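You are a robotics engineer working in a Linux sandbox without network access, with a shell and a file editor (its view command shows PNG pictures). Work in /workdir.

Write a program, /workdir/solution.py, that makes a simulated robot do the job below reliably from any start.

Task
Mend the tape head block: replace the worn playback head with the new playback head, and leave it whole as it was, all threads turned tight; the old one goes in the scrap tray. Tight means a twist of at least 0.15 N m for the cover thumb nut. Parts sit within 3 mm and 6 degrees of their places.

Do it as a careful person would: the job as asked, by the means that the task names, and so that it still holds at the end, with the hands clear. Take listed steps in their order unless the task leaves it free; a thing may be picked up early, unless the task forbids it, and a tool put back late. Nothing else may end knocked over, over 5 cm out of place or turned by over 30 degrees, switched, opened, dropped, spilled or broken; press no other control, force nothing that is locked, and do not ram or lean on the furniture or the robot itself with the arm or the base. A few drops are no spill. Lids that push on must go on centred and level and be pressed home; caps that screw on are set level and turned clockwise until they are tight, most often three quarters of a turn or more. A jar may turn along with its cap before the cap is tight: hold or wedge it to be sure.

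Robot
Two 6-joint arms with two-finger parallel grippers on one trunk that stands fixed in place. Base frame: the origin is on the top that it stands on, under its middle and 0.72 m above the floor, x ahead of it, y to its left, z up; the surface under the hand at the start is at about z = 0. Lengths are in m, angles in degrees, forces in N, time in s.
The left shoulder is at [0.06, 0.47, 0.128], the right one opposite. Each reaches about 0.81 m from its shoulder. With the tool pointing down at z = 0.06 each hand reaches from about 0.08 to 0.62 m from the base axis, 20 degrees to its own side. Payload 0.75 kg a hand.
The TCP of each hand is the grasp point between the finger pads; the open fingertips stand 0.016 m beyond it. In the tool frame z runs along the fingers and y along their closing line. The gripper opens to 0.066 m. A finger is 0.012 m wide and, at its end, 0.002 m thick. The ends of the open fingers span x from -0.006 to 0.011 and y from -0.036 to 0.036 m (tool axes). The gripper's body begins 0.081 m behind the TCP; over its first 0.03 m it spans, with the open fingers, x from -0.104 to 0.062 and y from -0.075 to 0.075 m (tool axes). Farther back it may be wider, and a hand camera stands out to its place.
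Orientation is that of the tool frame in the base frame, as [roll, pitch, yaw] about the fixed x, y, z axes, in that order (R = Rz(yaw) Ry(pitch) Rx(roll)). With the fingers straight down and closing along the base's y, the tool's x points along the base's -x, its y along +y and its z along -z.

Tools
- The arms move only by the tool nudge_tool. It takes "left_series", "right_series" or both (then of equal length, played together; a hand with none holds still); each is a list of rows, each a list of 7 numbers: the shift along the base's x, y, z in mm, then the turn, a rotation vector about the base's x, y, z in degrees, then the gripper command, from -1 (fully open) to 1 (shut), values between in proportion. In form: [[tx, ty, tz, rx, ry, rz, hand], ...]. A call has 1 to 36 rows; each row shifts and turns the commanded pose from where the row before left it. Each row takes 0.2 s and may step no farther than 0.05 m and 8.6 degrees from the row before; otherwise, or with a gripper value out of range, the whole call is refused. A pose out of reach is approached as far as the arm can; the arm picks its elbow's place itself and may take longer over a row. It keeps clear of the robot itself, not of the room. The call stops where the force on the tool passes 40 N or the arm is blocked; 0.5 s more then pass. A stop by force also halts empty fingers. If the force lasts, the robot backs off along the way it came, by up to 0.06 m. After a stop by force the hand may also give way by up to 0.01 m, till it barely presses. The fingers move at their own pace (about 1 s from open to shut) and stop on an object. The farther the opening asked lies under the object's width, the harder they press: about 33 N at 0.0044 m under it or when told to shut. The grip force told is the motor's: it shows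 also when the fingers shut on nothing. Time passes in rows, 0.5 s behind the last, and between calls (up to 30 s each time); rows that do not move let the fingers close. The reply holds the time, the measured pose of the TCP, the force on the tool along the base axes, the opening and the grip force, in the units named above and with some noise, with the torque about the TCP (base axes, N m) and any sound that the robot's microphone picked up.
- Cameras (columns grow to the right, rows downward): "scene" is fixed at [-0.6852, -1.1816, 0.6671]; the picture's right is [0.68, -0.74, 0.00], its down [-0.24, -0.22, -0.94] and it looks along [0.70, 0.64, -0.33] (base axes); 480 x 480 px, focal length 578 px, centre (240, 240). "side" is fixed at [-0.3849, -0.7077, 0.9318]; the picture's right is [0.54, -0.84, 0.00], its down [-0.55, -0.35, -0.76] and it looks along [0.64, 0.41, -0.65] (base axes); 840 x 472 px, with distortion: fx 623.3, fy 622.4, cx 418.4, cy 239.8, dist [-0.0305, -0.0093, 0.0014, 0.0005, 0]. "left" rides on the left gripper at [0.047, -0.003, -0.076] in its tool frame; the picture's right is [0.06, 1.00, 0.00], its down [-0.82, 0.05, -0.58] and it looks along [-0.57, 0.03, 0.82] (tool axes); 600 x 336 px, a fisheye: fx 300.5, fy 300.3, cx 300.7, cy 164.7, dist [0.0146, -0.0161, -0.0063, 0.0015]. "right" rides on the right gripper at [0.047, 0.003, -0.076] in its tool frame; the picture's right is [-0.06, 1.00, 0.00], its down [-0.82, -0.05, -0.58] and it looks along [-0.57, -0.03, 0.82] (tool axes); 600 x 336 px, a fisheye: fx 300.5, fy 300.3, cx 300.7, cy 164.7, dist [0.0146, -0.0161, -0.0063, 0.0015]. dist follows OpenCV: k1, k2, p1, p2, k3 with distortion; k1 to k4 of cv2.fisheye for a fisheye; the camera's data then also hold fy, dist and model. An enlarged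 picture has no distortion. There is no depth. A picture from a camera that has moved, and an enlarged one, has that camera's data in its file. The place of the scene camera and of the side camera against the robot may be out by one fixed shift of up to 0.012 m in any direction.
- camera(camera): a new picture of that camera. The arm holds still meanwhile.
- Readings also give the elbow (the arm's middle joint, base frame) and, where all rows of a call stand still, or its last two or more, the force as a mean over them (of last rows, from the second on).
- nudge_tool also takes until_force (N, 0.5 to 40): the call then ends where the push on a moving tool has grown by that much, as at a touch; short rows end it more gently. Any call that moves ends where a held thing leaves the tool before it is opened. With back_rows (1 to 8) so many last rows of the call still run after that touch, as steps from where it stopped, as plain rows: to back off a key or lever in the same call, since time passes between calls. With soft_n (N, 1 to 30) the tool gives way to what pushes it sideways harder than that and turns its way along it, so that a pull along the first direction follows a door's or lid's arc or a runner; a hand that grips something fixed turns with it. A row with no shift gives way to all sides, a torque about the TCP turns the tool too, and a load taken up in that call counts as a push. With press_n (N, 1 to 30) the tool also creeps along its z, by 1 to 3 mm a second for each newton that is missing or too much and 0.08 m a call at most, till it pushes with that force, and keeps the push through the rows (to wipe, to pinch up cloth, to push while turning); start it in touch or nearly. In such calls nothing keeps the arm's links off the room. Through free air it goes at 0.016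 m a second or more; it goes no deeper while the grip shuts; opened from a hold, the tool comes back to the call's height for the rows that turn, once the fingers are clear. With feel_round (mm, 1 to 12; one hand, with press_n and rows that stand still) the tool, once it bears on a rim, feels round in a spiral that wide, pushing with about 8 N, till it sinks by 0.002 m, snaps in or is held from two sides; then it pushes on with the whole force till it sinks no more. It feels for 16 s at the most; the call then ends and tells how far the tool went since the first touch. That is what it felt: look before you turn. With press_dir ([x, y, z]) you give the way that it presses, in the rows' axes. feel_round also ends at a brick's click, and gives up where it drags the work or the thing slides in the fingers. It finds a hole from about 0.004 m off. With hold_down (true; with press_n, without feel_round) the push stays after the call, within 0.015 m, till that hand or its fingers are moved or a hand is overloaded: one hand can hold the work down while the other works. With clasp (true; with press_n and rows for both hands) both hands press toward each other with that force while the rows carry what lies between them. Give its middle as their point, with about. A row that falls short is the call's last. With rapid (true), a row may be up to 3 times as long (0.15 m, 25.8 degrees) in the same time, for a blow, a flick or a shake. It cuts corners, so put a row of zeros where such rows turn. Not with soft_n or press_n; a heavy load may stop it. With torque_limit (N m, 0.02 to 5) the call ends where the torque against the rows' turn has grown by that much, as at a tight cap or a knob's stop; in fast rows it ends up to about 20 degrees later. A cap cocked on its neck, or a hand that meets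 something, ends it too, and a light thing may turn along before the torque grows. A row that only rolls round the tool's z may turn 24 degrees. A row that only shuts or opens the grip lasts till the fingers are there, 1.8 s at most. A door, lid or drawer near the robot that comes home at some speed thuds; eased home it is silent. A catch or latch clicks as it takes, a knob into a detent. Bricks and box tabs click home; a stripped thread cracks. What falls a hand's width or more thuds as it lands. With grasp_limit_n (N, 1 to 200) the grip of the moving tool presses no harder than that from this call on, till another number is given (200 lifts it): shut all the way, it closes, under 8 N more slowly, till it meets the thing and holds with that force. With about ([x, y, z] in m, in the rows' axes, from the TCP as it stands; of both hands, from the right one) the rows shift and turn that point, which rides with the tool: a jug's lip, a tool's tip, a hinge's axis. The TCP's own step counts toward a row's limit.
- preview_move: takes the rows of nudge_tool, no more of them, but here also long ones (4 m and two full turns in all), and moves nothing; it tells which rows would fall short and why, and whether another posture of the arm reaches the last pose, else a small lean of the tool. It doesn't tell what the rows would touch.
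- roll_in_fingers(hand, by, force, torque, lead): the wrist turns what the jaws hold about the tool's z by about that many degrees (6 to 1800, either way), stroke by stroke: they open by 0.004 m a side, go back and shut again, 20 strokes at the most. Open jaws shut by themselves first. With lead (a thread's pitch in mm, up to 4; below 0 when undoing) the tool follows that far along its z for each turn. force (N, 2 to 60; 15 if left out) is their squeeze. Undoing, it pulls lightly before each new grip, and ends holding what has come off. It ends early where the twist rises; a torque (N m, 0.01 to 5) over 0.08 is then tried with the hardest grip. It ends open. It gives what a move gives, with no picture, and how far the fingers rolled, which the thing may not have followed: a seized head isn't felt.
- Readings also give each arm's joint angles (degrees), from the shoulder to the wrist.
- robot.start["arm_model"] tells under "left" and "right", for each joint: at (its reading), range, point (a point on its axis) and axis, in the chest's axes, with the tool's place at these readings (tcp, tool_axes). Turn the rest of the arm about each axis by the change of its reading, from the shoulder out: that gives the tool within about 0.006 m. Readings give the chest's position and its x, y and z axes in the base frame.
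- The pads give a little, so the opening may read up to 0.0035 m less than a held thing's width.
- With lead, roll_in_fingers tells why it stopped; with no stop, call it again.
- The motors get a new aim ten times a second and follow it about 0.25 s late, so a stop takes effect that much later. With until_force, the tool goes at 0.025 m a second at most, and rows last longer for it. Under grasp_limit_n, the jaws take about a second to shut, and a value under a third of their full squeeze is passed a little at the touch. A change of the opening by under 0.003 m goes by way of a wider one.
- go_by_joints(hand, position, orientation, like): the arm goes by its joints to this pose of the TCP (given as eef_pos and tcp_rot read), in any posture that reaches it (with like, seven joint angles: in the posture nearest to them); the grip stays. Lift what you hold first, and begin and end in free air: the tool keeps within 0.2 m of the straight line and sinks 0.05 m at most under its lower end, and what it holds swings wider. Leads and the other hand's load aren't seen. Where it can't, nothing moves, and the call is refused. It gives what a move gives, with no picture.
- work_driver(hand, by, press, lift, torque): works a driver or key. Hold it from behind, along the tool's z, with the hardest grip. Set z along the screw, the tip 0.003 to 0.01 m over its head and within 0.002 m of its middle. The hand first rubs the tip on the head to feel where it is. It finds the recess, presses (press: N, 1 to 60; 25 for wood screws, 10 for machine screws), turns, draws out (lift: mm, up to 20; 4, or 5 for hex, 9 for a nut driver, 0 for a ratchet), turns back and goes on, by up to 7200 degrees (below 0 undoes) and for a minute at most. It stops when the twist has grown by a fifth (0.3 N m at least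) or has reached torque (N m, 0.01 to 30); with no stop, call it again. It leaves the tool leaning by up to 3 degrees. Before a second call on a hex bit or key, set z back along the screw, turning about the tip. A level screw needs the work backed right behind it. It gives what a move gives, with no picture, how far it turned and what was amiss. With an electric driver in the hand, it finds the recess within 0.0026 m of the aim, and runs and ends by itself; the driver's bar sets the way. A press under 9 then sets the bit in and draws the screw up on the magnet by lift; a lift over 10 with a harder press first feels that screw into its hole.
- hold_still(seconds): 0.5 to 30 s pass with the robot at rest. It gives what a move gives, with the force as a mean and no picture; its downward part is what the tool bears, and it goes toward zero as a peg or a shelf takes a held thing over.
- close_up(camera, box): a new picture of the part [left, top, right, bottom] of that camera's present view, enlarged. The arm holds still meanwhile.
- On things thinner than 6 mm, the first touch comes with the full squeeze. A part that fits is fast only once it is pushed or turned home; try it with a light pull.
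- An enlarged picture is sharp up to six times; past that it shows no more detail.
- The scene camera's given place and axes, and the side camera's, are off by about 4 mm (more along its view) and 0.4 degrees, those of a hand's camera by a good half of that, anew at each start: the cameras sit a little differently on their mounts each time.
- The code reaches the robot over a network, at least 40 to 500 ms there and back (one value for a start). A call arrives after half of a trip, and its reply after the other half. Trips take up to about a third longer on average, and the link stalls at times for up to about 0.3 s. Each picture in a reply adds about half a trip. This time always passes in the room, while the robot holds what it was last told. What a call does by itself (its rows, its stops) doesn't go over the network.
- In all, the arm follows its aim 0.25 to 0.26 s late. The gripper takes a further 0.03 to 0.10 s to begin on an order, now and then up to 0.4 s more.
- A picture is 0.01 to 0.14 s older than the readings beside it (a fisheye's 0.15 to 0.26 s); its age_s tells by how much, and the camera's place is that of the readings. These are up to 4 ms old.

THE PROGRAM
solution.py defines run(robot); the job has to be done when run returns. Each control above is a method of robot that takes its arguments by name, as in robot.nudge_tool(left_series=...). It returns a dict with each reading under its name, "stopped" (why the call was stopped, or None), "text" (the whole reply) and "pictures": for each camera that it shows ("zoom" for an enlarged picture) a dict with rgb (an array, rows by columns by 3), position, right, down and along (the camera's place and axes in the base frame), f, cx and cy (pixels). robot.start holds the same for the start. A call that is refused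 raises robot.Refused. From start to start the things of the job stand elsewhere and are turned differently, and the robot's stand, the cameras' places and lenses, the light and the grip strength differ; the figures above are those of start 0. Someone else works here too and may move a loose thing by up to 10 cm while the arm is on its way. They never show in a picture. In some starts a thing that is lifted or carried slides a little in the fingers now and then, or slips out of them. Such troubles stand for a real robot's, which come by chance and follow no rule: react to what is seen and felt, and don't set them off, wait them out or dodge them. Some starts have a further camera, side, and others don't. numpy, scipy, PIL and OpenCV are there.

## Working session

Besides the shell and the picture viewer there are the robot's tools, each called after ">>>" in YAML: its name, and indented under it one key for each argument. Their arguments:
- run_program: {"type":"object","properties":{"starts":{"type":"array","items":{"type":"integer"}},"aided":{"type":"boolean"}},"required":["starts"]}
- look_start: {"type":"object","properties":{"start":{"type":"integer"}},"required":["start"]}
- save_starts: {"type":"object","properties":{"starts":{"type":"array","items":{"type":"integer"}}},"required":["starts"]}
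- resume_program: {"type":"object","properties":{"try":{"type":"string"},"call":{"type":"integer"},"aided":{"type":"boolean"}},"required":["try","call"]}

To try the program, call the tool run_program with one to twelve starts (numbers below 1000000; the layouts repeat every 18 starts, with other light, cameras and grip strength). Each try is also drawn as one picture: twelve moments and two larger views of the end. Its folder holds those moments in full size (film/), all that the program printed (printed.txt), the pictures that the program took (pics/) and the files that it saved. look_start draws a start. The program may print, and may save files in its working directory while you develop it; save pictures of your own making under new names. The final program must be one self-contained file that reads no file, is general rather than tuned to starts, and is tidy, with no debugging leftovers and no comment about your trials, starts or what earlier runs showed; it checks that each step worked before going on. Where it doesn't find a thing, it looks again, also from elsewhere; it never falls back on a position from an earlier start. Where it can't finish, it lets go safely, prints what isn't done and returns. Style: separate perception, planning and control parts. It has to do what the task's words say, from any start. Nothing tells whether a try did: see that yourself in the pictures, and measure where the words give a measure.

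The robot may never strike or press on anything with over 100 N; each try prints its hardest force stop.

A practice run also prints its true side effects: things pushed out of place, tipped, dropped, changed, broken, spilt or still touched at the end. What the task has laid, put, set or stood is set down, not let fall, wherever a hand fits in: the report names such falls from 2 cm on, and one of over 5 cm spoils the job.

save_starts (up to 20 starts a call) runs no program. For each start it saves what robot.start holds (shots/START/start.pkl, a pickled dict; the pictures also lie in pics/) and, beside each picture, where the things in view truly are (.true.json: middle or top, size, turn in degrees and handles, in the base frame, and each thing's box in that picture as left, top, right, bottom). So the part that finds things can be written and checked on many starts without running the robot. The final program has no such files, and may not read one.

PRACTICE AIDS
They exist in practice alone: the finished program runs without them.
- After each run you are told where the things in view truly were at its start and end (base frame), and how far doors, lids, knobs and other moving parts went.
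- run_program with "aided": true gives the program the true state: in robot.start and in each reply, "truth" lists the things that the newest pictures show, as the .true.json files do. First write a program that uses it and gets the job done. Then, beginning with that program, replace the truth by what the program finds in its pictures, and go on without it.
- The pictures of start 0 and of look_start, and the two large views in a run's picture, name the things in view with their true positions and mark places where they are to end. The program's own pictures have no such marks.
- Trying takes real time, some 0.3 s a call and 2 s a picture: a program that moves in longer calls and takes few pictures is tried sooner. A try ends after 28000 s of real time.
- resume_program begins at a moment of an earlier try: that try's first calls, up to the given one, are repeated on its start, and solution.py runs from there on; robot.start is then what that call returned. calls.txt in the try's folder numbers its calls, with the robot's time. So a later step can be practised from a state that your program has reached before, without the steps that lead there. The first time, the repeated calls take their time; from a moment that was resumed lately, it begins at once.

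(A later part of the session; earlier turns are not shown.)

```bash
cd /workdir; cat dev/new/08_things.py dev/new/09_terrain.py dev/new/03_models.py
```

```text
PADS = flat(3 * MM, 0, 12.5 * MM)  # where the fingers bear on a part, in the tool's frame


@dataclass(eq=False)
class Grip:
    """The tool's pose in a part's frame, how wide the part is there, and how poor a hold that makes."""
    pose: np.ndarray
    width: float
    cost: float = 0.0

    @property
    def from_above(self):
        return self.pose[2, 2] < -0.95


def grips(heights, widths, leans):
    """Grips round a point on a part's axis, at three heights: from straight above, aslant, and from side or foot.

    The widths give the part's width and a cost for each heading of the hand.
    """
    return [Grip(hand_pose([0, 0, heights[np.digitize(abs(lean), (1, 90))] * MM], heading, lean) @ inv(PADS),
                 width * MM, cost) for heading, (width, cost) in widths.items() for lean in leans]


def cover_holds(point, roll, width):
    """The hand's two poses at a point of the cover, rolled that far from above about the cover's length."""
    pads = frame(np.array(point) * MM, rot((roll, 0, 0)))
    return [Grip(pads @ hand_pose((0, 0, 0), heading) @ inv(PADS), width * MM, abs(point[0]) / 2)
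            for heading in (0, 180)]


def hand_pose(position, heading, lean=0.0):
    """The tool pointing down, its camera looking along the heading; a lean tips the fingers that way."""
    return frame(position, rot((0, 0, heading)) @ rot((0, -lean, 0)) @ np.diag([-1.0, 1.0, -1.0]))


class Thing:
    """Something on the table; its pose is kept in the world's filter under its name."""

    def __init__(self, name, shape, colour, rests=(((0, 0, 0), 360),)):
        """Each rest is a turn that lays the thing on one of its faces, and the yaw after which it then looks alike."""
        self.name, self.shape, self.colour = name, shape, colour
        self.state, self.last_seen, self.blob = 'lost', None, None
        self.rests = [(self.resting(rot(turn)), period) for turn, period in rests]

    def resting(self, axes):
        """The pose in which the thing, turned to these axes, lies on the ground at the origin."""
        corners = self.shape.corners @ axes.T
        low, high = corners.min(0), corners.max(0)
        return frame(-np.append((low + high)[:2] / 2, low[2] * (axes[2, 2] < 1)), axes)

    @property
    def size(self):
        return np.ptp(self.shape.corners, axis=0)

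    @property
    def middle(self):
        return self.shape.corners.min(0) + self.size / 2

    def lowest(self, pose):
        return apply(pose, self.shape.corners)[:, 2].min()

    def lies(self, lean=0.0):
        """The poses about the origin that a picture can tell apart; of two alike, the one nearer to the last.

        With a lean, they are those in which the thing is propped up at one side.
        """
        step = np.clip(np.degrees(8 * MM / self.size.max()), 4, 10)
        last = 0 if self.last_seen is None else np.degrees(np.arctan2(self.last_seen[1, 0], self.last_seen[0, 0]))
        turns = lean * np.array([(1, 0, 0), (-1, 0, 0), (0, 1, 0), (0, -1, 0)])
        rests = [(self.resting(rot(turn) @ rest[:3, :3]), 360) for rest, _ in self.rests for turn in turns]
        return [flat(0, 0, 0, last + yaw) @ rest for rest, period in (rests if lean else self.rests)
                for yaw in np.arange(-period / 2, period / 2, step)]


class Part(Thing):
    """A thing that the hands move. It is seated on the block, loose on the table, held or lost."""

    def __init__(self, name, shape, colour, rests, holds, seat, depth):
        """The depth is how far above its seat the part first meets the block."""
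        super().__init__(name, shape, colour, rests)
        self.grips, self.seat, self.depth = holds, flat(*np.array(seat) * MM), depth * MM
        self.state, self.offset, self.has_front = 'seated', np.eye(4), rests[0][1] == 360

    @property
    def rise(self):
        """How far above its seat the part is while it is on the block."""
        return self.offset[2, 3]


class Bench:
    """The things of the job and what is known of them."""

    def __init__(self):
        self.world = World()
        any_face = [(turn, 360) for turn in ((0, 0, 0), (90, 0, 0), (-90, 0, 0), (0, 90, 0), (0, -90, 0), (180, 0, 0))]
        leans = (0, 25, -25, 40, -40, 90, -90, 140, -140, 180)
        head_grips = grips((18.5, 22.5, 16), {90: (21, 0), -90: (21, 0), 0: (21, 2), 180: (21, 2)}, leans)
        self.worn, self.new = (Part(name, head_shape(), colour, any_face, head_grips, (PLAY, 0, 19), 7)
                               for name, colour in (('worn head', 'brown'), ('new head', 'blue')))
        self.new.state = 'lost'
        shield_grips = grips((27.5, 31.5, 19.5), {90: (30, 0), -90: (30, 0), 0: (30, 2), 180: (30, 2)}, leans)
        self.shield = Part('hum shield', shield_shape(), 'brass', any_face, shield_grips, (PLAY, 0, 17), 34)
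        cover_grips = grips((8.5, 10.5), {0: (15, 0), 180: (15, 0)}, (0, 25, -25))
        for x in (0, -24, 24):
            cover_grips += cover_holds((x, 0, 8), 180, 47.7)
            cover_grips += cover_holds((x, 14, 2), -90, 4) + cover_holds((x, -14, 2), 90, 4)
        cover_rests = [((roll, 0, 0), 180) for roll in (0, 180, 40, -40)]
        self.cover = Part('cover', cover_shape(), 'teal', cover_rests, cover_grips, (0, 0, 58), 16)
        self.shield.blob, self.cover.blob = shield_blob(), cover_blob()
        nut_grips = grips((6, 7.7, 7.7), dict.fromkeys(range(0, 360, 30), (20.5, 0)), (0, 40, -40, 140, -140))
        nut_grips += grips((6, 7.7, 9.7), dict.fromkeys((90, -90), (20.5, 0)), (90, -90))
        nut_rests = [((0, 0, 0), 1), ((48, 0, 0), 360), ((90, 0, 0), 360), ((180, 0, 0), 1)]
        self.nuts = [Part(name, nut_shape(), None, nut_rests, nut_grips, (x, 0, 62), 12)
                     for name, x in zip(('first nut', 'second nut'), STUDS)]
        self.parts = [self.worn, self.new, self.shield, self.cover, *self.nuts]
        self.tray = Thing('scrap tray', tray_shape(), 'red', [((0, 0, 0), 180)])
        self.plate = plate_shape()
        self.block = Thing('head block', self.plate, 'teal')
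        self.rebuild()

    def rebuild(self):
        """Makes the block's shape that of the plate with the parts that are on it now."""
        self.block.shape = self.block_without(None)

    def block_without(self, absent):
        shape = Shape(self.plate.spacing / MM).add(self.plate, np.eye(4))
        for part in self.parts:
            if part.state == 'seated' and part is not absent:
                shape.add(part.shape, part.seat @ part.offset, painted=part is self.cover)
        return shape

    def mark(self, thing, state, offset=np.eye(4)):
        thing.state, thing.offset = state, offset
        self.rebuild()

    def lose(self, thing, pose):
        """Notes that a thing has to be looked for, and where it was last."""
        thing.last_seen = pose
        self.mark(thing, 'lost')

    def pose(self, thing):
        if thing.state == 'seated':
            return self.world[self.block.name] @ thing.seat @ thing.offset
        return self.world[thing.name]

    def standing(self):
        """The things whose places on the table are known."""
        return [thing for thing in (self.block, self.tray, *self.parts) if thing.state == 'loose']

    def in_way_of(self, part):
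        """The loose parts that one may have struck between where it was last and where it lies."""
        ends = [pose[:2, 3] for pose in (part.last_seen, self.pose(part)) if pose is not None]
        return [other for other in self.parts if other is not part and other.state == 'loose'
                and np.linalg.norm(ends - self.pose(other)[:2, 3], axis=1).min() < part.size.max() / 2 + 0.04]
class Terrain:
    """Maps of the table top: where it is bare, and how high things may stand on it."""
    CELL = 4 * MM
    TALL = 0.27  # the height allowed for a bright thing that is not known
    ORIGIN = np.array([-0.24, -0.8])
    POINTS = plane_grid(ORIGIN[0] + CELL * np.arange(270), ORIGIN[1] + CELL * np.arange(401), 0.0)

    def __init__(self, bench, shoulders):
        self.bench = bench
        self.robot = np.where(self.distance_to((0, 0)) < 0.04, 1.0, 0.0)
        for shoulder in shoulders:
            self.robot[self.distance_to(shoulder) < 0.06] = 0.2
        self.bare, self.explained = np.zeros((2, *self.robot.shape), bool)
        self.ceiling, self.to_wall = np.zeros(self.robot.shape), np.ones(self.robot.shape)

    def distance_to(self, point):
        return np.linalg.norm(self.POINTS[..., :2] - point[:2], axis=2)

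    def distances(self, mask):
        """How far each cell lies from the nearest one in the mask."""
        return ndimage.distance_transform_edt(~mask) * self.CELL

    def closed(self, mask, radius):
        """The mask with the gaps filled that a disc of this radius does not fit into."""
        return self.distances(self.distances(mask) > radius) > radius

    def cells(self, points):
        """The indices of the cells under the points."""
        return tuple(np.clip(np.rint((points[..., k] - self.ORIGIN[k]) / self.CELL), 0, size - 1).astype(np.int32)
                     for k, size in enumerate(self.robot.shape))

    def chart(self, looks):
        """Sorts the cells by their colours into bare table, flat things, dark surroundings and what may be tall."""
        table, low, bright, seen = np.zeros((4, *self.robot.shape), bool)
        for look in looks:
            layers = [look.colour('table'), look.colour('red') + look.colour('wood'),
                      look.light / np.float32(1.4 * look.limb.table_colour[2])]
            values, shown = look.at(np.dstack(layers), self.POINTS)
            seen |= shown
            for mask, value in zip((table, low, bright), np.moveaxis(values, 2, 0)):
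                mask |= ndimage.binary_opening(shown & (value > 0.5), np.ones((3, 3)))
        patches, _ = ndimage.label(ndimage.binary_opening(table, np.ones((5, 5))))
        self.bare = patches == 1 + np.bincount(patches.ravel(), minlength=2)[1:].argmax()
        low = ndimage.binary_fill_holes(self.distances(low) < 0.01)
        tall = self.closed(bright & ~self.bare & ~low | ~seen & (self.POINTS[..., 0] > 0.3), 0.05)
        self.ceiling = np.select([self.bare, low, tall], [0.0, 0.02, self.TALL], 0.08)
        self._find_walls()

    def _find_walls(self):
        """Takes each broad patch that may be tall for a wall."""
        tall = ndimage.binary_fill_holes(self.ceiling >= self.TALL) & ~self.explained
        walls = tall & (self.distances(self.distances(~tall) > 0.035) < 0.055)
        self.to_wall = self.distances(walls) - self.distances(~walls)

    def clearance(self, points):
        """How far the points lie from the walls; below zero inside them."""
        return np.maximum(self.to_wall[self.cells(points)], points[..., 2] - self.TALL)

    def relief(self, things):
        """The heights of some things whose places are known."""
        heights = np.zeros(self.robot.shape)
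        for thing in things:
            for *_, corners in thing.shape.solids:
                corners = apply(self.bench.pose(thing), corners)
                outline = cv2.convexHull(np.column_stack(self.cells(corners)[::-1]))
                heights = np.maximum(heights, cv2.fillConvexPoly(0 * heights, outline, corners[:, 2].max()))
        return heights

    def explain(self, thing):
        """Puts down to a thing that has been found whatever the pictures showed around it."""
        self.explained |= self.distances(self.relief([thing]) > 0) < 0.015 + thing.size[2] / 2
        self._find_walls()

    def occupy(self, point):
        """Notes that something lies here."""
        self.bare &= self.distance_to(point) > 0.03

    def known(self, without=()):
        """The heights of the things of the job."""
        return self.relief([thing for thing in self.bench.standing() if thing not in without])

    def feared(self):
        """The heights of all else, taking it to rise steeply from its rim."""
        depth = self.distances(self.bare | self.explained)
        return np.minimum(self.ceiling, 0.02 + 4 * depth) * (depth > 0)

    def skyline(self):
        """The heights that a moving hand has to stay above."""
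        heights = np.maximum.reduce([self.known(), self.feared(), self.TALL * (self.to_wall < 0.015)])
        return np.maximum(ndimage.maximum_filter(heights, 7), 0.02)

    def room(self, without=()):
        """How far each cell lies from anything that is not bare table."""
        return self.distances(~self.bare | (self.robot + self.known(without) > 0))

    def leads(self, thing, looks):
        """The places, likeliest first, where the pictures show a patch of the thing's size, at best of its colour."""
        points = self.POINTS + UP * thing.size[2] * 0.7
        allowed = (self.distances(self.closed(self.bare, 0.09)) < 0.015) & (self.known([thing]) < 0.02)
        allowed = allowed * (self.distances(self.robot > 0) > 0.055)
        if thing is not self.bench.block:
            allowed = allowed * ramp(self.to_wall, 0.01, 0.05)
        size = np.sqrt(thing.size[0] * thing.size[1]) / self.CELL
        scores = np.zeros(self.robot.shape)
        for look in looks:
            likeness = 0.2 * look.colour(None) * (1 - look.colour('wood')) + 0.8 * look.colour(thing.colour)
            likeness, shown = look.at(cv2.GaussianBlur(likeness, (0, 0), 1.5), points)
            inner, outer = (ndimage.gaussian_filter(likeness * shown, size * share) for share in (0.25, 0.8))
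            scores = np.maximum(scores, (inner - 2 * outer) * allowed)
        peaks = (scores == ndimage.maximum_filter(scores, int(size) + 15)) & (scores > 0.02)
        return points[peaks][np.argsort(-scores[peaks])]
STUDS = (-88.0, 88.0)
PLAY = 48.0
THREAD = 6 * MM  # how far a nut rises before it is free of its stud's thread


def head_shape():
    """A tape head standing on its plug, its curved face toward -y."""
    def outline(half):
        radius = (half ** 2 + 4.8 ** 2) / (2 * 4.8)
        angles = np.linspace(-1, 1, 9) * np.arcsin(half / radius)
        face = np.column_stack([radius * np.sin(angles), radius * (1 - np.cos(angles)) - half])
        return np.vstack([face, [[half, half], [-half, half]]])
    shape = Shape(1.5).prism(rectangle(12, 12), 0.7, 7, (0.5, 0.7, 0)).prism(outline(10.7), 7, 29, (0.7, 0.7, 0))
    return shape.prism(outline(10.85), 29, 31.9, (1, 0.7, 1), painted=True)


def plate_shape():
    """The head block without the parts that come off, its tape guides toward -y."""
    shape = Shape(2.5).prism(rectangle(209.2, 119.1), 4.3, 15.8, (0.5, 0.5, 1))
    for side in (-1, 1):
        for y in (-51.2, 51.2):
            shape.mark(at_height(circle(5.2, side * 96.3, y, 12), 17.2))
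        shape.prism(circle(16, side * 80, -41), 17, 41.3, (0, 0, 0))
        shape.prism(circle(20, side * 80, -41), 41.3, 43.3, (0, 0, 1))
        shape.mark(at_height(circle(8.45, side * 80, -41, 12), 43.3))
    for x in STUDS:
        shape.prism(circle(13.5, x, 0), 17, 58, (0, 0.5, 0.7)).prism(circle(6, x, 0, 12), 58, 73.3, (0, 0.3, 0.3))
    for x in (-PLAY, 0, PLAY):
        shape.prism(rectangle(24.1, 24.1, x), 17, 26.3, (1, 0.7, 0.5))
        shape.mark(at_height(rectangle(13.8, 13.8, x), 26.3), weight=0.3)
    for x in (-PLAY, 0):
        shape.add(head_shape(), flat(x * MM, 0, 19 * MM))
    return shape


def cover_shape():
    shape = Shape(2.5).prism(rectangle(200, 47.7), 0.4, 4, painted=True)
    for x in STUDS:
        shape.mark(at_height(circle(7.5, x, 0, 16), 4))
    return shape.prism(rectangle(55, 14.6), 4, 17.8, (0.5, 0.5, 0.7))


def cover_rocked(side):
    """The move of the cover, as it lies on its handle, by which its long edge on that side goes down to the table."""
    pivot = flat(0, side * 7.3 * MM, 17.8 * MM)
    return pivot @ frame(axes=rot((side * 40, 0, 0))) @ inv(pivot)


def cover_blob():
    paint = plane_grid(np.linspace(-95, 95, 12), np.array([-19.0, 19.0]), 4).reshape(-1, 3)
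    ends = [plane_grid(np.array([-x, x]), np.array([-10.0, 10.0]), 4).reshape(-1, 3) for x in (95, 105)]
    handle = plane_grid(np.linspace(-22, 22, 4), np.array([-3.0, 3.0]), 17.8).reshape(-1, 3)
    twins = [np.eye(4), frame(4.4 * MM * UP, rot((180, 0, 0)))]
    return Blob(np.vstack([paint, ends[0]]), np.vstack([paint * [1, 1.5, 1], ends[1], handle]), twins)


def nut_shape():
    shape = Shape(1.5).prism(circle(13.8), 0.2, 4.3, (1, 0.7, 0)).prism(circle(20.8), 4.3, 15.1, (0.7, 0.7, 1))
    return shape.mark(at_height(circle(6.7, sides=12), 15.1)).mark(at_height(circle(8.7, sides=12), 0.2), -UP)


def shield_shape():
    """The hum shield, open below, its window toward -y."""
    shape = Shape(1.5).prism(rectangle(31.2, 31.2), 0.3, 39, (1, 0.7, 0.8), painted=True)
    shape.mark(at_height(rectangle(26, 26), 0.3), -UP)
    window = [(-12.6, -15.6, 12), (12.6, -15.6, 12), (12.6, -15.6, 35.4), (-12.6, -15.6, 35.4)]
    return shape.mark(window, np.array([0.0, -1.0, 0.0]))


def shield_blob():
    rim = np.array([point for point in np.ndindex(3, 3, 3) if point.count(1) < 2]) - 1
    twins = [frame(axes=axes) @ flat(0, 0, -19.5 * MM) for axes in Rotation.create_group('O').as_matrix()]
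    return Blob(14.0 * rim, 22.0 * rim, twins)


def tray_shape():
    shape = Shape(2.5).prism(rectangle(124, 104), 0, 4, (0, 0, 0.5), painted=True)
    for side in (-1, 1):
        shape.prism(rectangle(3, 104, side * 63.5, 0), 0, 22, (0.5, 0, 0.8))
        shape.prism(rectangle(124, 3, 0, side * 53.5), 0, 22, (0.5, 0, 0.8))
    return shape


def finger_shape(gap):
    """The outline of the fingertips as the hand's camera sees it, in the tool's frame."""
    shape = Shape(1.5)
    for side in (-1, 1):
        for line in ([(9.1, 0, 15.5), (-1.05, 0, 14.9), (-15.5, 3.9, -27.3)], [(9.1, 1.1, 15.5), (14.7, 13.3, -12.6)]):
            shape.mark((np.array(line) + [0, gap / MM / 2, 0]) * [1, side, 1], unit([0.57, 0, -0.82]), closed=False)
    return shape


FINGER_PIECES = (
    ((9.1, 0, 15.5), (-1.05, 0, 14.9), (9.1, 1.1, 15.5), (-27.5, 7.1, -62), (20, 25, -39), (21.5, 4.5, -44)),
    ((21.5, 4.5, -44), (27, 5, -50), (27.5, 70, -50), (-27.5, 7.1, -62), (-10, 70, -70), (25, 5, -66)),
)


def finger_points(gap, pieces=FINGER_PIECES, steps=8):
    """For each convex piece of the two fingers, points that fill it, in the tool's frame."""
    shares = np.linspace(0, 1, steps)[:, None, None, None]
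    for side in (-1, 1):
        for piece in pieces:
            corners = (np.array(piece) * MM + [0, gap / 2, 0]) * [1, side, 1]
            yield (corners * shares + corners[:, None] * (1 - shares)).reshape(-1, 3)
```

```bash
cd /workdir; cat dev/new/11_arm.py dev/new/12_hands.py; cat dev/harness.py
```

```text
# ======================================================================================================================
# Control: the arms
# ======================================================================================================================

FINGERTIPS = flat(0, 0, 12 * MM)


def tolerances(across, along):
    """How far a step may miss, in the tool's frame, given the misses allowed across and along the fingers."""
    return np.concatenate([[across, across, along], np.radians([0.7, 0.7, 0.4]) * max(1, across / (0.5 * MM))])


class Link:
    """The robot's controls, with its newest readings and the sounds that it has heard."""

    def __init__(self, robot):
        self.robot, self.readings, self.sounds = robot, robot.start, ''

    def call(self, control, **arguments):
        try:
            reply = getattr(self.robot, control)(**arguments)
        except self.robot.Refused as refusal:
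            raise Trouble(f'{control} was refused: {refusal}')
        if 'left_eef_pos' in reply:
            self.readings = reply
        self.sounds += str(reply.get('heard', ''))
        return reply


class Arm:
    """Moves one arm to true poses, making up for the sag and the friction of its joints."""
    FRICTION = np.array([0.18, 0.45, 0.48, 0.1, 0.22, 0.15])  # degrees by which a turning joint trails its command
    BINDING = np.array([0.0, 1.5, 0.0, 0.0, 0.0, 0.0])  # degrees more for each metre of the hand's lever
    DROOP = np.array([0.0, -2.7, -1.4, 0.0, 0.0, 0.0])  # degrees of sag for each metre of that lever
    STIFFNESS = np.array([45.0, 230.0, 330.0, 10.0, 70.0, 10.0])  # N m for each radian
    SMALLEST_STEP = np.array([0.07, 0.13, 0.13, 0.05, 0.05, 0.12])
    OPEN = 66 * MM
    OUT_OF_REACH = 'a pose was out of reach'

    def __init__(self, link, limb):
        self.link, self.limb, self.chain, self.side = link, limb, limb.chain, limb.side
        self.aim = self.goal = tool_reading(link.readings, self.side)
        self.opening = self.OPEN
        self.trims = np.zeros((2, 6))  # what each joint has been found to need more, going back and forth

    @property
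    def angles(self):
        return self.chain.inverse(tool_reading(self.link.readings, self.side))

    @property
    def pose(self):
        return self.limb.tool(self.angles)

    @property
    def gap(self):
        return self.link.readings[self.side + '_finger_gap']

    @property
    def twisting(self):
        """The torque with which the last joint rolls the tool."""
        return -tool_reading(self.link.readings, self.side)[:3, 2] @ self.link.readings[self.side + '_wrist_torque']

    def height_over(self, pose):
        return self.pose[2, 3] - pose[2, 3]

    def look(self, wide=False):
        if wide:
            picture = self.link.call('camera', camera=self.side)['pictures'][self.side]
        else:
            picture = self.link.call('close_up', camera=self.side, box=[100, 0, 500, 336])['pictures']['zoom']
        return Look(picture, self.limb, self.angles, self.gap)

    def command_for(self, angles, way=0):
        """The command that holds the joints at these angles, or drives them there the given way (-1, 0, 1)."""
        levers = self.limb.levers(angles)
        lead = self.FRICTION + self.BINDING * np.abs(levers) + (self.trims[1] - self.trims[0]) / 2
        return np.clip(angles + self.DROOP * levers + self.trims.mean(0) + way * lead, *self.chain.limits.T)

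    def nudge(self, rows, **options):
        """Plays (shift, turn, opening) rows; gives the reason if they were cut short."""
        rows = [np.hstack([shift / MM, turn, np.clip(1 - 2 * opening / self.OPEN, -1, 1)]).tolist()
                for shift, turn, opening in rows]
        reply = self.link.call('nudge_tool', **{self.side + '_series': rows}, **options)
        reason = reply['stopped'] or 'out of reach' in reply['text'] and self.OUT_OF_REACH
        if reason:
            self.reset_aim()
        return reason

    def reset_aim(self):
        """Commands the pose at which the arm stands, since the command is not known at the start or after a stop."""
        aim, self.aim = self.chain.forward(self.command_for(self.angles)), tool_reading(self.link.readings, self.side)
        with suppress(Trouble):
            self.link.call('go_by_joints', hand=self.side, position=aim[:3, 3].tolist(),
                           orientation=Rotation.from_matrix(aim[:3, :3]).as_euler('xyz', degrees=True).tolist(),
                           like=self.link.readings[self.side + '_joint angles'])
            self.aim = aim

    def send(self, commands, openings=None, **options):
        """Plays joint commands, each in as few rows as it takes; gives the reason if they were cut short."""
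        rows, aim = [], self.aim
        for command, opening in zip(commands, openings or [self.opening] * len(commands)):
            move = untwist(inv(aim) @ self.chain.forward(command))
            only_rolls = np.linalg.norm(move[:3]) < 0.02 * MM and np.linalg.norm(move[3:5]) < 1e-4
            move[:5] *= not only_rolls
            shift, turn = aim[:3, :3] @ move[:3], np.degrees(aim[:3, :3] @ move[3:])
            count = 1 + int(max(np.linalg.norm(shift) / 0.049, np.linalg.norm(turn) / (23.9 if only_rolls else 8.5)))
            rows += [(shift / count, turn / count, opening)] * count
            aim = frame(aim[:3, 3] + shift, rot(turn) @ aim[:3, :3])
        for first in range(0, len(rows), 36):
            reason = self.nudge(rows[first:first + 36], **options)
            if reason:
                return reason
        self.aim = aim
        return None

    def follow(self, track):
        """Goes through true joint angles, one set a row; gives the reason if it was cut short."""
        commands, previous, way = [], self.angles, np.zeros(6)
        for angles in map(self.limb.readings_for, track):
            way = np.where(np.abs(angles - previous) > 0.02, np.sign(angles - previous), way)
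            commands.append(self.command_for(angles, way))
            previous = angles
        return self.send(commands + [commands[-1], self.command_for(previous)])

    def line_to(self, pose, pace):
        """True joint angles along the straight way to a pose, as far as the joints allow."""
        start = self.pose
        distance, angle = apart(start, pose)
        shares = np.linspace(0, 1, int(max(distance / pace, angle / 6)) + 2)
        track = self.chain.inverse(np.array([start @ twist(untwist(inv(start) @ pose) * share) for share in shares]))
        allowed = (self.chain.leeway(track[1:]).min(1) > 0) & (np.abs(np.diff(track, axis=0)).max(1) < 30)
        return track[1:][:np.cumprod(allowed).sum()] if allowed[0] else track[:1]

    def swing(self, track):
        """Goes along a planned track in free air."""
        self.goal, self.trims = self.chain.forward(track[-1]), self.trims / 2
        self._check(self.follow(track), 0.02)

    def slide(self, pose, pace=6 * MM):
        """Goes straight to a pose nearby."""
        self.goal = pose
        self._check(self.follow(self.line_to(pose, pace)), 0.012)

    def retreat(self, pose):
        """Goes straight toward a pose nearby, as far as it can."""
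        self.follow(self.line_to(within_reach(self.chain, pose), 8 * MM))

    def _check(self, reason, tolerance):
        distance, angle = apart(self.pose, self.goal)
        if reason not in (None, self.OUT_OF_REACH) or distance > tolerance or angle > 8:
            raise Trouble(reason or f'the {self.side} arm fell short by {distance:.3f} m and {angle:.0f} degrees')

    def _edge(self, pose, tip, scale, push=0.0):
        """One small step of a tip on the tool, in which the wrist makes up for what the big joints would miss.

        Gives the joint angles aimed at, the way that each joint was driven, and the reason if it was cut short.
        """
        angles = self.angles
        miss = untwist(inv(self.pose @ tip) @ pose @ tip) / scale
        slopes = np.radians(adjoint(inv(tip)) @ self.chain.jacobian(angles)) / scale[:, None]
        active = np.ones(6, bool)
        for joints in (slice(0, 3), slice(0, 6), slice(0, 0)):
            step = np.linalg.lstsq(slopes * active, miss, rcond=None)[0]
            active[joints] &= np.abs(step[joints]) > self.SMALLEST_STEP[joints]
        way, goal = np.sign(step) * active, angles + step
        driven = self.command_for(goal, way) + np.degrees(push * self.limb.levers(angles) / self.STIFFNESS)
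        return goal, way, self.send([driven] * 3 + [self.command_for(goal)] * 2)

    def settle(self, pose, across, along, tip=FINGERTIPS, tries=8):
        """Edges the joints on till the tool rests at a pose, learning how far each of them trails its command."""
        stretch = 1 / np.sin(np.radians(min(self.angles[2], 90))) ** 2
        self.goal, scale = pose, tolerances(across, along * stretch)
        for _ in range(tries):
            miss = untwist(inv(self.pose @ tip) @ pose @ tip) / scale
            if max(np.linalg.norm(miss[:2]), np.abs(miss[2:]).max()) < 1:
                return
            goal, way, reason = self._edge(pose, tip, scale)
            self._check(reason, 0.012)
            short = 0.45 * np.clip(goal - self.angles, -0.5, 0.5)
            self.trims = np.clip(self.trims + short * [way < 0, way > 0], -0.6, 0.6)

    def descend(self, pose, tip, push=0.0):
        """Steps straight down to a pose, or till something bears the tool, pressing that much harder than lightly."""
        give = np.sum(self.limb.levers(self.angles) ** 2 / self.STIFFNESS)
        step, stalls, way = np.clip(6 * give, 2.5 * MM, 6 * MM), 0, 0
        while stalls < 2 and self.height_over(pose) > -2 * MM:
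            height = self.height_over(pose)
            _, way, reason = self._edge(raised(pose, height - step), tip, tolerances(0.4 * MM, 1.5 * MM), push)
            if reason or push and height - self.height_over(pose) < step:
                break
            stalls = stalls + 1 + (height < 2 * MM) if height - self.height_over(pose) < step / 3 else 0
        self.send([self.command_for(self.angles, way / 2)])

    def feel_round(self):
        """Lets the tool feel round for a way down from the rim that it bears on."""
        rows = [(np.zeros(3), np.zeros(3), self.opening)] * 3
        if not self.nudge(rows, press_n=8, press_dir=[0, 0, -1], feel_round=3):
            self.reset_aim()

    def set_fingers(self, opening, **options):
        """Opens or shuts the fingers and waits for them."""
        self.opening = opening
        self.nudge([(np.zeros(3), np.zeros(3), opening)], **options)

    def roll(self, turn):
        """Turns the last joint alone, the others staying as they were commanded."""
        reason = self.send([self.chain.inverse(self.aim) + [0, 0, 0, 0, 0, turn]])
        if reason:
            raise Trouble(reason)

    def strokes(self, turn, count, squeeze):
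        """Turns what lies between the fingers by strokes of the last joint, coming back open each time."""
        rolls = np.linspace(0, turn, int(abs(turn) / 23.5) + 2)
        commands = list(self.chain.inverse(self.aim) + np.outer(rolls, np.eye(6)[5]))
        openings = ([0.0] * len(rolls) + [self.opening] * len(rolls)) * count + [self.opening] * 3
        commands = (commands + commands[::-1]) * count + commands[:1] * 3
        self.goal = self.pose
        self._check(self.send(commands, openings, grasp_limit_n=squeeze), 0.012)
class Hands:
    """Both arms: one works, with or without a part in its fingers, while the other waits out of the way."""

    def __init__(self, link, bench, planner):
        self.bench, self.planner = bench, planner
        self.arms = {limb: Arm(link, limb) for limb in planner.limbs}
        self.arm, self.part, self.width = None, None, None

    @staticmethod
    def waiting_pose(arm):
        return hand_pose(arm.chain.shoulder * [1, 0.96, 0] + [0.2, 0, 0.33], 0)

    def withdraw(self):
        """Draws both arms in, and only then swings them aside, so that they cannot meet."""
        for arm in self.arms.values():
            arm.reset_aim()
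        for kept in ([0, 5], []):
            for arm in self.arms.values():
                goal = arm.chain.inverse(self.waiting_pose(arm))
                goal[kept] = arm.angles[kept]
                arm.swing(paced(arm.chain, joint_line(arm.chain, [arm.angles, goal])))

    def use(self, limb):
        if self.arm is not self.arms[limb]:
            self.park()
            self.arm = self.arms[limb]
        return self.arm

    def park(self):
        if self.arm:
            self.go(self.waiting_pose(self.arm))
            self.arm = None

    def go(self, pose):
        """Takes the working hand to a pose through free air."""
        points = hand_points(max(self.arm.gap, self.arm.opening))
        if self.part:
            points = np.vstack([points, apply(self.in_hand, outline_points(self.part.shape))])
        self.arm.swing(self.planner.route(self.arm.limb, self.arm.pose, pose, points))

    def postures(self):
        """For each arm its joint angles and the cost of turning to it."""
        return {limb: (arm.angles, 0 if self.arm in (arm, None) else 4) for limb, arm in self.arms.items()}

    @property
    def in_hand(self):
        """The held part's pose in the tool's frame."""
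        return self.bench.world['held']

    @property
    def held_pose(self):
        return self.arm.pose @ self.in_hand

    @property
    def tip(self):
        """The foot of the held part, as a point on the tool."""
        return frame(self.in_hand[:3, 3])

    def hold(self):
        return (self.arm.limb, Grip(inv(self.in_hand), self.width)) if self.part else None

    def close_on(self, part, grip):
        """Shuts the fingers, which centre the part and set it square between them."""
        shift = untwist(inv(self.arm.pose) @ self.bench.pose(part) @ grip.pose) * [1, 0, 1, 0, 1, 0]
        self.arm.set_fingers(0, grasp_limit_n=30)
        if abs(self.arm.gap - grip.width) > 3.5 * MM:
            gap = self.arm.gap
            self.arm.set_fingers(grip.width + 10 * MM)
            if part.state == 'loose':
                self.bench.lose(part, self.bench.pose(part))
            raise Trouble(f'the fingers closed to {gap:.4f} m instead of on the {part.name}')
        pose = twist(shift) @ inv(grip.pose)
        self.bench.world.declare('held', pose, spread((0.8, 0.3, 0.8), (0.5, 1.5, 1.0), inv(pose)))
        self.part, self.width = part, grip.width
        self.bench.mark(part, 'held')

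    def still_holding(self):
        """Tells whether a part is in the fingers, and gives it up as lost if it has left them."""
        if self.part and self.arm.gap < max(self.width - 5 * MM, self.width / 2):
            self.bench.lose(self.part, self.held_pose)
            self.part = None
        return self.part is not None

    def check_hold(self):
        part = self.part
        if not self.still_holding():
            raise Trouble(f'the {part.name} has slipped out of the fingers')

    def lower(self, tool, push=0.0):
        """Lowers the held part toward a pose of the tool till it bears on something; gives its height over that."""
        self.arm.descend(tool, self.tip, push)
        self.check_hold()
        return self.arm.height_over(tool)

    def let_go(self, clearance):
        """Opens the fingers by that much and draws them back."""
        self.arm.set_fingers(self.width + clearance)
        self.part = None
        self.back_off()

    def back_off(self):
        self.arm.retreat(drawn_back(self.arm.pose, 0.035))
import pickle, time, sys, types, traceback, builtins
RESUME=None
STEPS=None
DROPS={}
PATCH=''
np.set_printoptions(precision=1, suppress=True, linewidth=200)
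_G=globals(); _LOG=[]; _EV=open('events.txt','a',buffering=1); _J=[None]; _N0=[0]; _TRUTH={}; _FITS=[]
class _Pk(pickle.Pickler):
    def persistent_id(s,o):
        if isinstance(o,type) and _G.get(o.__name__) is o and o.__module__==_G['__name__']: return o.__name__
        if isinstance(o,_Rec): return '_robot'
class _Un(pickle.Unpickler):
    def persistent_load(s,k): return _G[k]
def _ev(*a):
    t=_J[0].link.readings['time'] if _J[0] else 0
    builtins.print(f'#{_N0[0]+len(_LOG)} t{t:.0f}',*a,file=_EV)
def print(*a):
    _ev('**',*a); builtins.print(f'#{_N0[0]+len(_LOG)}',*[str(x)[:200] for x in a])
class _Rec:
    def __init__(s,r): s.r=r; s.start=r.start; s.Refused=r.Refused
    def __getattr__(s,name):
        def f(**k):
            r=getattr(s.r,name)(**k)
            _LOG.append((name,k,{a:(b if a!='pictures' else {c:{e:f for e,f in d.items() if e!='rgb'} for c,d in b.items()}) for a,b in r.items()}))
            heard=[x for x in r['text'].splitlines() if x.startswith('heard')]
            heard+=[x for x in r['text'].splitlines() if 'out of reach' in x]
            if heard or r.get('stopped'): _ev('  !',heard,r.get('stopped'))
            return r
        return f
def _p(T): return f"{T[:3,3]*1000} yaw{np.degrees(np.arctan2(T[1,0],T[0,0])):.0f} up{T[2,2]:.2f}"
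def _wrap(cls,name,after=None,before=None):
    f=getattr(cls,name)
    def g(s,*a,**k):
        if before: before(s,*a,**k)
        t=time.process_time(); r=f(s,*a,**k)
        if after: after(s,r,time.process_time()-t,*a,**k)
        return r
    setattr(cls,name,g)
_search=search; _last=[]
def search(view,shape,guess,prior,screens=()):
    f=_search(view,shape,guess,prior,screens); _last.append((f,untwist(inv(guess)@f.pose)))
    _FITS.append((_N0[0]+len(_LOG),getattr(view,'n',0),len(shape.edges),guess,f.pose,f.support,Trace(view,shape,guess,screens).pixels.astype(np.float32),Trace(view,shape,f.pose,screens).pixels.astype(np.float32),prior)); return f
def _fits():
    o=' '.join(f"{f.support:.2f}/{f.length:.0f}"+(f"{e[:3]*1000}{np.degrees(e[3:])}" if len(_last)<3 else '') for f,e in _last); _last.clear(); return o
def _num(s,r,t,*a,**k): r.n=_N0[0]+len(_LOG)
_wrap(Arm,'look',_num)
_wrap(Eyes,'_follow',lambda s,r,t,look,name,*a,**k:_ev('  see',name,look.limb.side[0],r,_fits(),_p(s.world[name])),lambda s,*a,**k:_last and _ev('  fits',_fits()))
_wrap(Eyes,'_examine',lambda s,r,t,th,spot:_ev(' examine',th.name,spot*1000,r,_fits(),r and _p(s.world[th.name]),f'cpu{t:.0f}'))
_wrap(Eyes,'seating',lambda s,r,t,p,*a:_ev(' seating',p.name,_fits(),r is not None and untwist(r)*[1000,1000,1000,57.3,57.3,57.3]))
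_wrap(Eyes,'calibrate',lambda s,r,t,l:_ev(' calibrated',l.side,np.degrees(s.world[l.joints]),s.world[l.mount][:3,3]*1000))
_wrap(Look,'colour_share',lambda s,r,t,*a:_ev('  colour',round(float(r),2)))
_wrap(Planner,'next_move',lambda s,r,t,p,*a:_ev(' plan',p.name,r.limb.side,'final' if r.final else 'halt',_p(r.pose),'grip z',r.grip.pose[:3,2],'q',r.limb.chain.inverse(r.pose@r.grip.pose).round(),f'cpu{t:.1f}'))
def _set(s,r,t,pose,*a,**k):
    e=untwist(inv(s.pose)@pose); _ev('  settle',len(_LOG)-s._n,e[:3]*1000,np.degrees(e[3:]))
_wrap(Arm,'settle',_set,lambda s,*a,**k:setattr(s,'_n',len(_LOG)))
def _de(s,r,t,pose,tip,push=0):
    P=[inv(pose@tip)@s.limb.tool(s.chain.inverse(tool_reading(x[2],s.side)))@tip for x in _LOG[s._n-2:] if 'time' in x[2]][-(len(_LOG)-s._n+1):-1]
    _ev('  descend',push,' '.join('%.1f,%.1f,%.1f'%tuple(p[:3,3]*[1000,1000,-1000]) for p in P),'F',[round(x[2][s.side+'_contact_force'][2]) for x in _LOG[s._n:]])
_wrap(Arm,'descend',_de,lambda s,*a,**k:setattr(s,'_n',len(_LOG)))
_wrap(Eyes,'shows_bare',lambda s,r,t,*a:r or _ev('  not bare'))
_wrap(Arm,'feel_round',lambda s,r,t:_ev('  feel',[x for x in _LOG[-2][2]['text'].splitlines() if 'touch' in x]))
_wrap(Arm,'swing',lambda s,r,t,tr:_ev('  swing',s.side[0],len(tr),'top %.0f'%max(s.chain.forward(q)[2,3]*1000 for q in tr),'miss',(s.pose-s.chain.forward(tr[-1]))[:3,3]*1000))
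_wrap(Hands,'close_on',lambda s,r,t,p,g:_ev(' closed',p.name,s.arm.gap,s.arm.link.readings[s.arm.side+'_grasp_force']))
def _tq(s,r,t,arm): _ev(' tighten',np.round([-tool_reading(x[2],arm.side)[:3,2]@x[2][arm.side+'_wrist_torque']*100 for x in _LOG[s._n:] if 'left_eef_pos' in x[2]]).astype(int).tolist(),'->%.2f'%r)
_wrap(Job,'tighten',_tq,lambda s,*a:setattr(s,'_n',len(_LOG)))
_wrap(Eyes,'_examine_aslant',lambda s,r,t,th,spot:_ev(' aslant',th.name,spot*1000,r,_fits(),r and _p(s.world[th.name]),r and Rotation.from_matrix(s.world[th.name][:3,:3]).as_euler('xyz',degrees=True),f'cpu{t:.0f}'))
_wrap(Planner,'pushing',lambda s,r,t,p:_ev(' pushing',p.name,r and (r[0].side,r[2]*1000),f'cpu{t:.0f}'))
_wrap(Eyes,'review',lambda s,r,t,p:_ev(' review',p.name,p.state))
_fc=fit_colour
def fit_colour(*a):
    s,p=_fc(*a); _ev('  bycolour %.2f'%s,p[:3,3]*1000,Rotation.from_matrix(p[:3,:3]).as_euler('xyz',degrees=True)); return s,p
_swing=Arm.swing; _rng=[]; _dropped={}
def _dropping(s,track):
    h=_J[0].hands
    if not _rng: _rng.append(np.random.default_rng(int(time.time()*1e6)%2**32))
    if h.part and s is h.arm:
        key=h.part.name.split()[-1]; p,most=DROPS.get(key,(0,0))
        if _dropped.get((key,_STEP[0]),0)<most and _rng[0].random()<p:
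            _dropped[key,_STEP[0]]=_dropped.get((key,_STEP[0]),0)+1
            k=int(_rng[0].integers(0,len(track))); send=s.send; s.goal=s.chain.forward(track[-1])
            s.send=lambda c,**o: send(c,[0.0 if i<k else h.width+0.008 for i in range(len(c))])
            s.follow(track[:k+2]); del s.send
            s.set_fingers(0); raise Trouble(f'TEST DROP {h.part.name} row {k} of {len(track)} at {_p(h.held_pose)}')
    return _swing(s,track)
Arm.swing=_dropping; _STEP=['']
def _dump():
    pickle.dump(_LOG,open('log.pkl','wb')); pickle.dump(_FITS,open('fits.pkl','wb'))
def _ck(s,name,*a):
    n=_N0[0]+len(_LOG); _ev('STEP',name,f'cpu{time.process_time():.0f}'); keep=s.eyes.outlook; _STEP[0]=name
    if name not in ('clear the view','find the head block','free the hands','clear the hands'):
        if not name.startswith('find'): s.eyes.outlook=[]
        _Pk(open(f'ck_{n}.pkl','wb')).dump((n,name,s)); s.eyes.outlook=keep
    _dump()
_wrap(Job,'attempt',None,_ck)
def run(robot):
    _G['_robot']=_Rec(robot)
    try:
        if RESUME:
            _N0[0],name,job=_Un(open(RESUME,'rb')).load(); steps=job.steps(); steps=steps[[s[0] for s in steps].index(name):]
            for a,c in zip(job.bench.parts,Bench().parts): a.shape,a.rests,a.grips,a.blob,a.has_front=c.shape,c.rests,c.grips,c.blob,c.has_front
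            job.bench.block.blob=job.bench.tray.blob=None
            job.link.readings=robot.start; b=job.bench; exec(PATCH)
        else:
            exec(PATCH,_G); job=Job(_robot); steps=job.steps()
        _J[0]=job
        job.run(steps[:STEPS])
    except Exception:
        _ev(traceback.format_exc()); builtins.print(traceback.format_exc()[-900:])
    finally: _dump()
```

```bash
cd /workdir; dev/ev.sh 041_start271 270 420 200 | head -120; cat dev/ev.sh; cat dev/vf.py | head -40
```

```text
#270 t701 colour 1.0
#270 t701 colour 1.0
#270 t701 colour 1.0
#270 t701 colour 1.0
#270 t701 colour 1.0
#270 t701 colour 1.0
#270 t701 colour 1.0
#270 t701 colour 1.0
#270 t701 colour 1.0
#270 t701 colour 1.0
#270 t701 colour 1.0
#270 t701 colour 1.0
#270 t701 fits 0.70/65 0.70/65 0.65/78 0.64/70 0.43/74 0.36/81 0.61/62 0.42/69 0.43/80 0.52/65 0.30/65 0.25/81 0.32/76
#270 t701 see worn head l True 0.64/79[-0.6 1.3 2.6][0.1 -0.1 -0.1] [123. 174.7 4.5] yaw1 up1.00
#270 t701 see worn head l True 0.59/74[0.4 0.2 0.3][0. 0.1 0.3] [123. 174.9 4.4] yaw2 up1.00
#270 t701 examine worn head [122.6 175.3 0. ] True [123. 174.9 4.4] yaw2 up1.00 cpu5
#270 t701 STEP fit the new head cpu110
#270 t701 plan new head left final [354. 87.6 18.8] yaw72 up1.00 grip z [0. 0. -1.] q [-52. 31. 80. 0 69. -34.] cpu0.3
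#271 t712 swing l 32 top 102 miss [1.1 1.3 -0.5]
#272 t712 see new head l True 0.67/60[0.2 0. 1.3][0 0 0.1] [448. 163.7 -0.7] yaw144 up1.00
#275 t715 see new head l True 0.64/78[0.3 -0.4 -0.7][0 0. 0.3] [447.9 163.8 -0.7] yaw144 up1.00
#279 t722 settle 4 [-0.3 0 0.3] [-0.1 0. -0.1]
#280 t724 settle 0 [-0.2 -0.1 -1. ] [0.1 -0.1 -0.1]
#281 t725 closed new head 0.021 33.0
#283 t727 see held l True 0.73/49[0.1 -0.3 -0.7][-0.3 0 -0.1] [2.7 0. 30.1] yaw90 up-1.00
#283 t727 plan new head left final [354. 87.5 18.8] yaw72 up1.00 grip z [0 0. -1.] q [-52. 31. 80. 0 70. -34.] cpu0.2
#285 t733 ** Could not fit the new head yet: TEST DROP new head row 13 of 14 at [354.1 87.4 40.2] yaw72 up1.00.
#288 t742 swing l 22 top 104 miss [0.6 1.5 -0.9]
#289 t742 see head block l True 0.73/388[0 -0.1 0.3][0.2 0.1 -0.1] [339.4 41.7 -0.1] yaw72 up1.00
#290 t748 swing l 22 top 104 miss [0.6 -0.2 -2.3]
#291 t748 see head block l True 0.72/510[-0.1 0.1 0.7][0 0. 0.] [339.4 41.6 -0.1] yaw72 up1.00
#291 t748 seating new head 0.14/80 0.27/65 0.12/72 0.34/71 0.21/78 0.25/65 0.24/86 0.33/72 False
#292 t751 swing l 4 top 161 miss [1.4 0 -1.2]
#294 t757 swing l 5 top 155 miss [0.6 0.9 0.7]
#296 t762 swing l 15 top 104 miss [1.5 0.6 0.4]
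#298 t771 swing l 30 top 104 miss [0.2 1.2 -0.1]
#299 t771 colour 0.98
#299 t771 colour 0.64
#299 t771 colour 0.99
#299 t771 colour 0.88
#299 t771 colour 0.59
#299 t771 colour 0.98
#299 t771 colour 0.92
#299 t771 colour 0.58
#299 t771 colour 1.0
#299 t771 colour 0.0
#299 t771 colour 0.2
#299 t771 colour 0.0
#299 t771 colour 0.85
#299 t771 colour 0.64
#299 t771 colour 1.0
#299 t771 colour 0.0
#299 t771 colour 0.0
#299 t771 colour 0.0
#299 t771 colour 0.0
#299 t771 colour 0.0
#299 t771 colour 0.0
#299 t771 colour 0.0
#299 t771 colour 0.0
#299 t771 colour 0.0
#299 t771 colour 0.0
#299 t771 colour 0.0
#299 t771 colour 0.0
#299 t771 colour 0.47
#299 t771 colour 0.59
#299 t771 colour 0.9
#299 t771 colour 0.0
#299 t771 colour 0.0
#299 t771 colour 0.0
#299 t771 colour 0.0
#299 t771 colour 0.0
#299 t771 colour 0.0
#299 t771 colour 0.0
#299 t771 colour 0.52
#299 t771 colour 0.0
#299 t771 colour 0.66
#299 t771 colour 0.65
#299 t771 colour 0.92
#299 t771 colour 0.79
#299 t771 colour 0.67
#299 t771 colour 1.0
#299 t771 colour 0.98
#299 t771 colour 0.34
#299 t771 colour 0.85
#299 t771 fits 0.59/69 0.59/69 0.59/56 0.66/67 0.45/64 0.52/63 0.63/70 0.56/60 0.47/66 0.62/64 0.37/67 0.33/80 0.45/63 0.54/57 0.49/51 0.56/64 0.52/36 0.21/50 0.48/70 0.44/58 0.45/57 0.56/54 0.59/53 0
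#299 t771 see new head l True 0.54/70[-0.8 -0.1 -0.2][-0.6 1.2 -0.2] [359.2 106.6 27.6] yaw-135 up-0.00
#299 t771 see new head l True 0.60/71[-1.4 0.8 0.8][0.2 -0.2 -0.1] [359.3 106.7 27.4] yaw-106 up-0.00
#299 t771 examine new head [354.1 91.9 16. ] True [359.2 106.7 27. ] yaw-92 up-0.00 cpu15
#299 t771 pushing new head ('left', array([-20. , 34.6, 0. ])) cpu1
#300 t787 swing l 6 top 95 miss [0.2 0.5 -0.1]
#301 t787 see new head l True 0.64/64[-0.2 0.3 -0.2][0 -0.1 0.1] [359.1 107. 27.1] yaw-81 up0.00
#305 t794 settle 2 [0. -0.2 0.6] [0.2 0.1 -0.1]
#306 t796 settle 0 [-0.6 1. -0.6] [-0.1 -0.1 0.1]
#309 t804 swing l 5 top 161 miss [1.1 -1.6 -1.4]
#311 t810 swing l 5 top 159 miss [0.4 0.2 0.7]
#312 t810 examine new head [393.1 117. 16. ] False 0.18/48[0.5 -0.1 -0.2][-1. -0.1 0.3] False cpu1
#313 t815 swing l 14 top 161 miss [1.7 0.3 -0.9]
#315 t821 swing l 5 top 157 miss [0.6 0.4 0.9]
#317 t826 swing l 12 top 105 miss [1.3 0.8 0.8]
#319 t835 swing l 31 top 87 miss [1.4 -1.4 0.2]
#320 t835 colour 0.84
#320 t835 colour 0.77
#320 t835 colour 0.97
#320 t835 colour 0.0
#320 t835 colour 0.0
#320 t835 colour 0.0
#320 t835 colour 0.0
#320 t835 colour 0.34
#320 t835 colour 0.0
#320 t835 colour 0.0
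#320 t835 colour 0.0
#320 t835 colour 0.0
#320 t835 colour 0.0
#320 t835 colour 0.0
#320 t835 colour 0.0
#320 t835 colour 0.85
#320 t835 colour 0.97
#320 t835 colour 0.71
#320 t835 colour 0.0
#320 t835 colour 0.0
#!/bin/bash
# ev.sh run from to [width]
awk -v a=$2 -v b=$3 '{n=substr($1,2)+0; if (n>=a && n<=b) print}' /workdir/runs/$1/events.txt | sed 's/  */ /g;s/\[ /[/g;s/-0\. /0 /g;s/-0\.\]/0]/g' | cut -c1-${4:-200}
# vf.py run_folder out.png [scale] n[:k[,k]][@l,t,r,b] ... : draws the fits made on the pictures of these calls
import sys,pickle,glob,cv2,numpy as np
from PIL import Image
run,out=sys.argv[1:3]; scale=float(sys.argv[3]); F=pickle.load(open(run+'/fits.pkl','rb')); ims=[]
cols=[(0,255,0),(255,255,0),(0,255,255),(255,0,255),(255,128,0),(80,80,255)]
ns=[int(l.split()[0]) for l in open(run+'/calls.txt') if l.split()[-1] in ('close_up','camera')]
files=sorted((f for f in glob.glob(run+'/pics/*.png') if '/000_' not in f),key=lambda f:int(f.split('/')[-1].split('_')[0]))
if len(ns)!=len(files): print('calls',len(ns),'files',len(files))
file=dict(zip(ns[::-1],files[::-1]))
for a in sys.argv[4:]:
    box=None
    if '@' in a: a,b=a.split('@'); box=[int(x) for x in b.split(',')]
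    n,*ks=a.split(':'); n=int(n)
    f=[file[n]]
    im=np.array(Image.open(f[0]).convert('RGB')); box=box or [0,0,im.shape[1],im.shape[0]]
    im=cv2.resize(im[box[1]:box[3],box[0]:box[2]],None,fx=scale,fy=scale,interpolation=cv2.INTER_CUBIC)
    fs=[x for x in F if x[1]==n]
    print(n,[(i,x[2],round(x[5],2)) for i,x in enumerate(fs)])
    if ks: fs=[fs[int(k)] for k in ks[0].split(',') if k]
    for i,x in enumerate(fs):
        if len(x)>6:
            for p in x[7]:
                q=((p-box[:2]+0.5)*scale-0.5)*16; cv2.circle(im,(int(q[0]),int(q[1])),12,cols[i%6],-1,cv2.LINE_AA,4)
    cv2.putText(im,str(n),(4,16),0,0.55,(255,0,0),2); ims.append(im)
H=max(i.shape[0] for i in ims);W=max(i.shape[1] for i in ims); c=min(len(ims),max(1,1700//W)); r=(len(ims)+c-1)//c
M=np.zeros((H*r,W*c,3),np.uint8)
for k,i in enumerate(ims): M[(k//c)*H:(k//c)*H+i.shape[0],(k%c)*W:(k%c)*W+i.shape[1]]=i
Image.fromarray(M).save(out)
```

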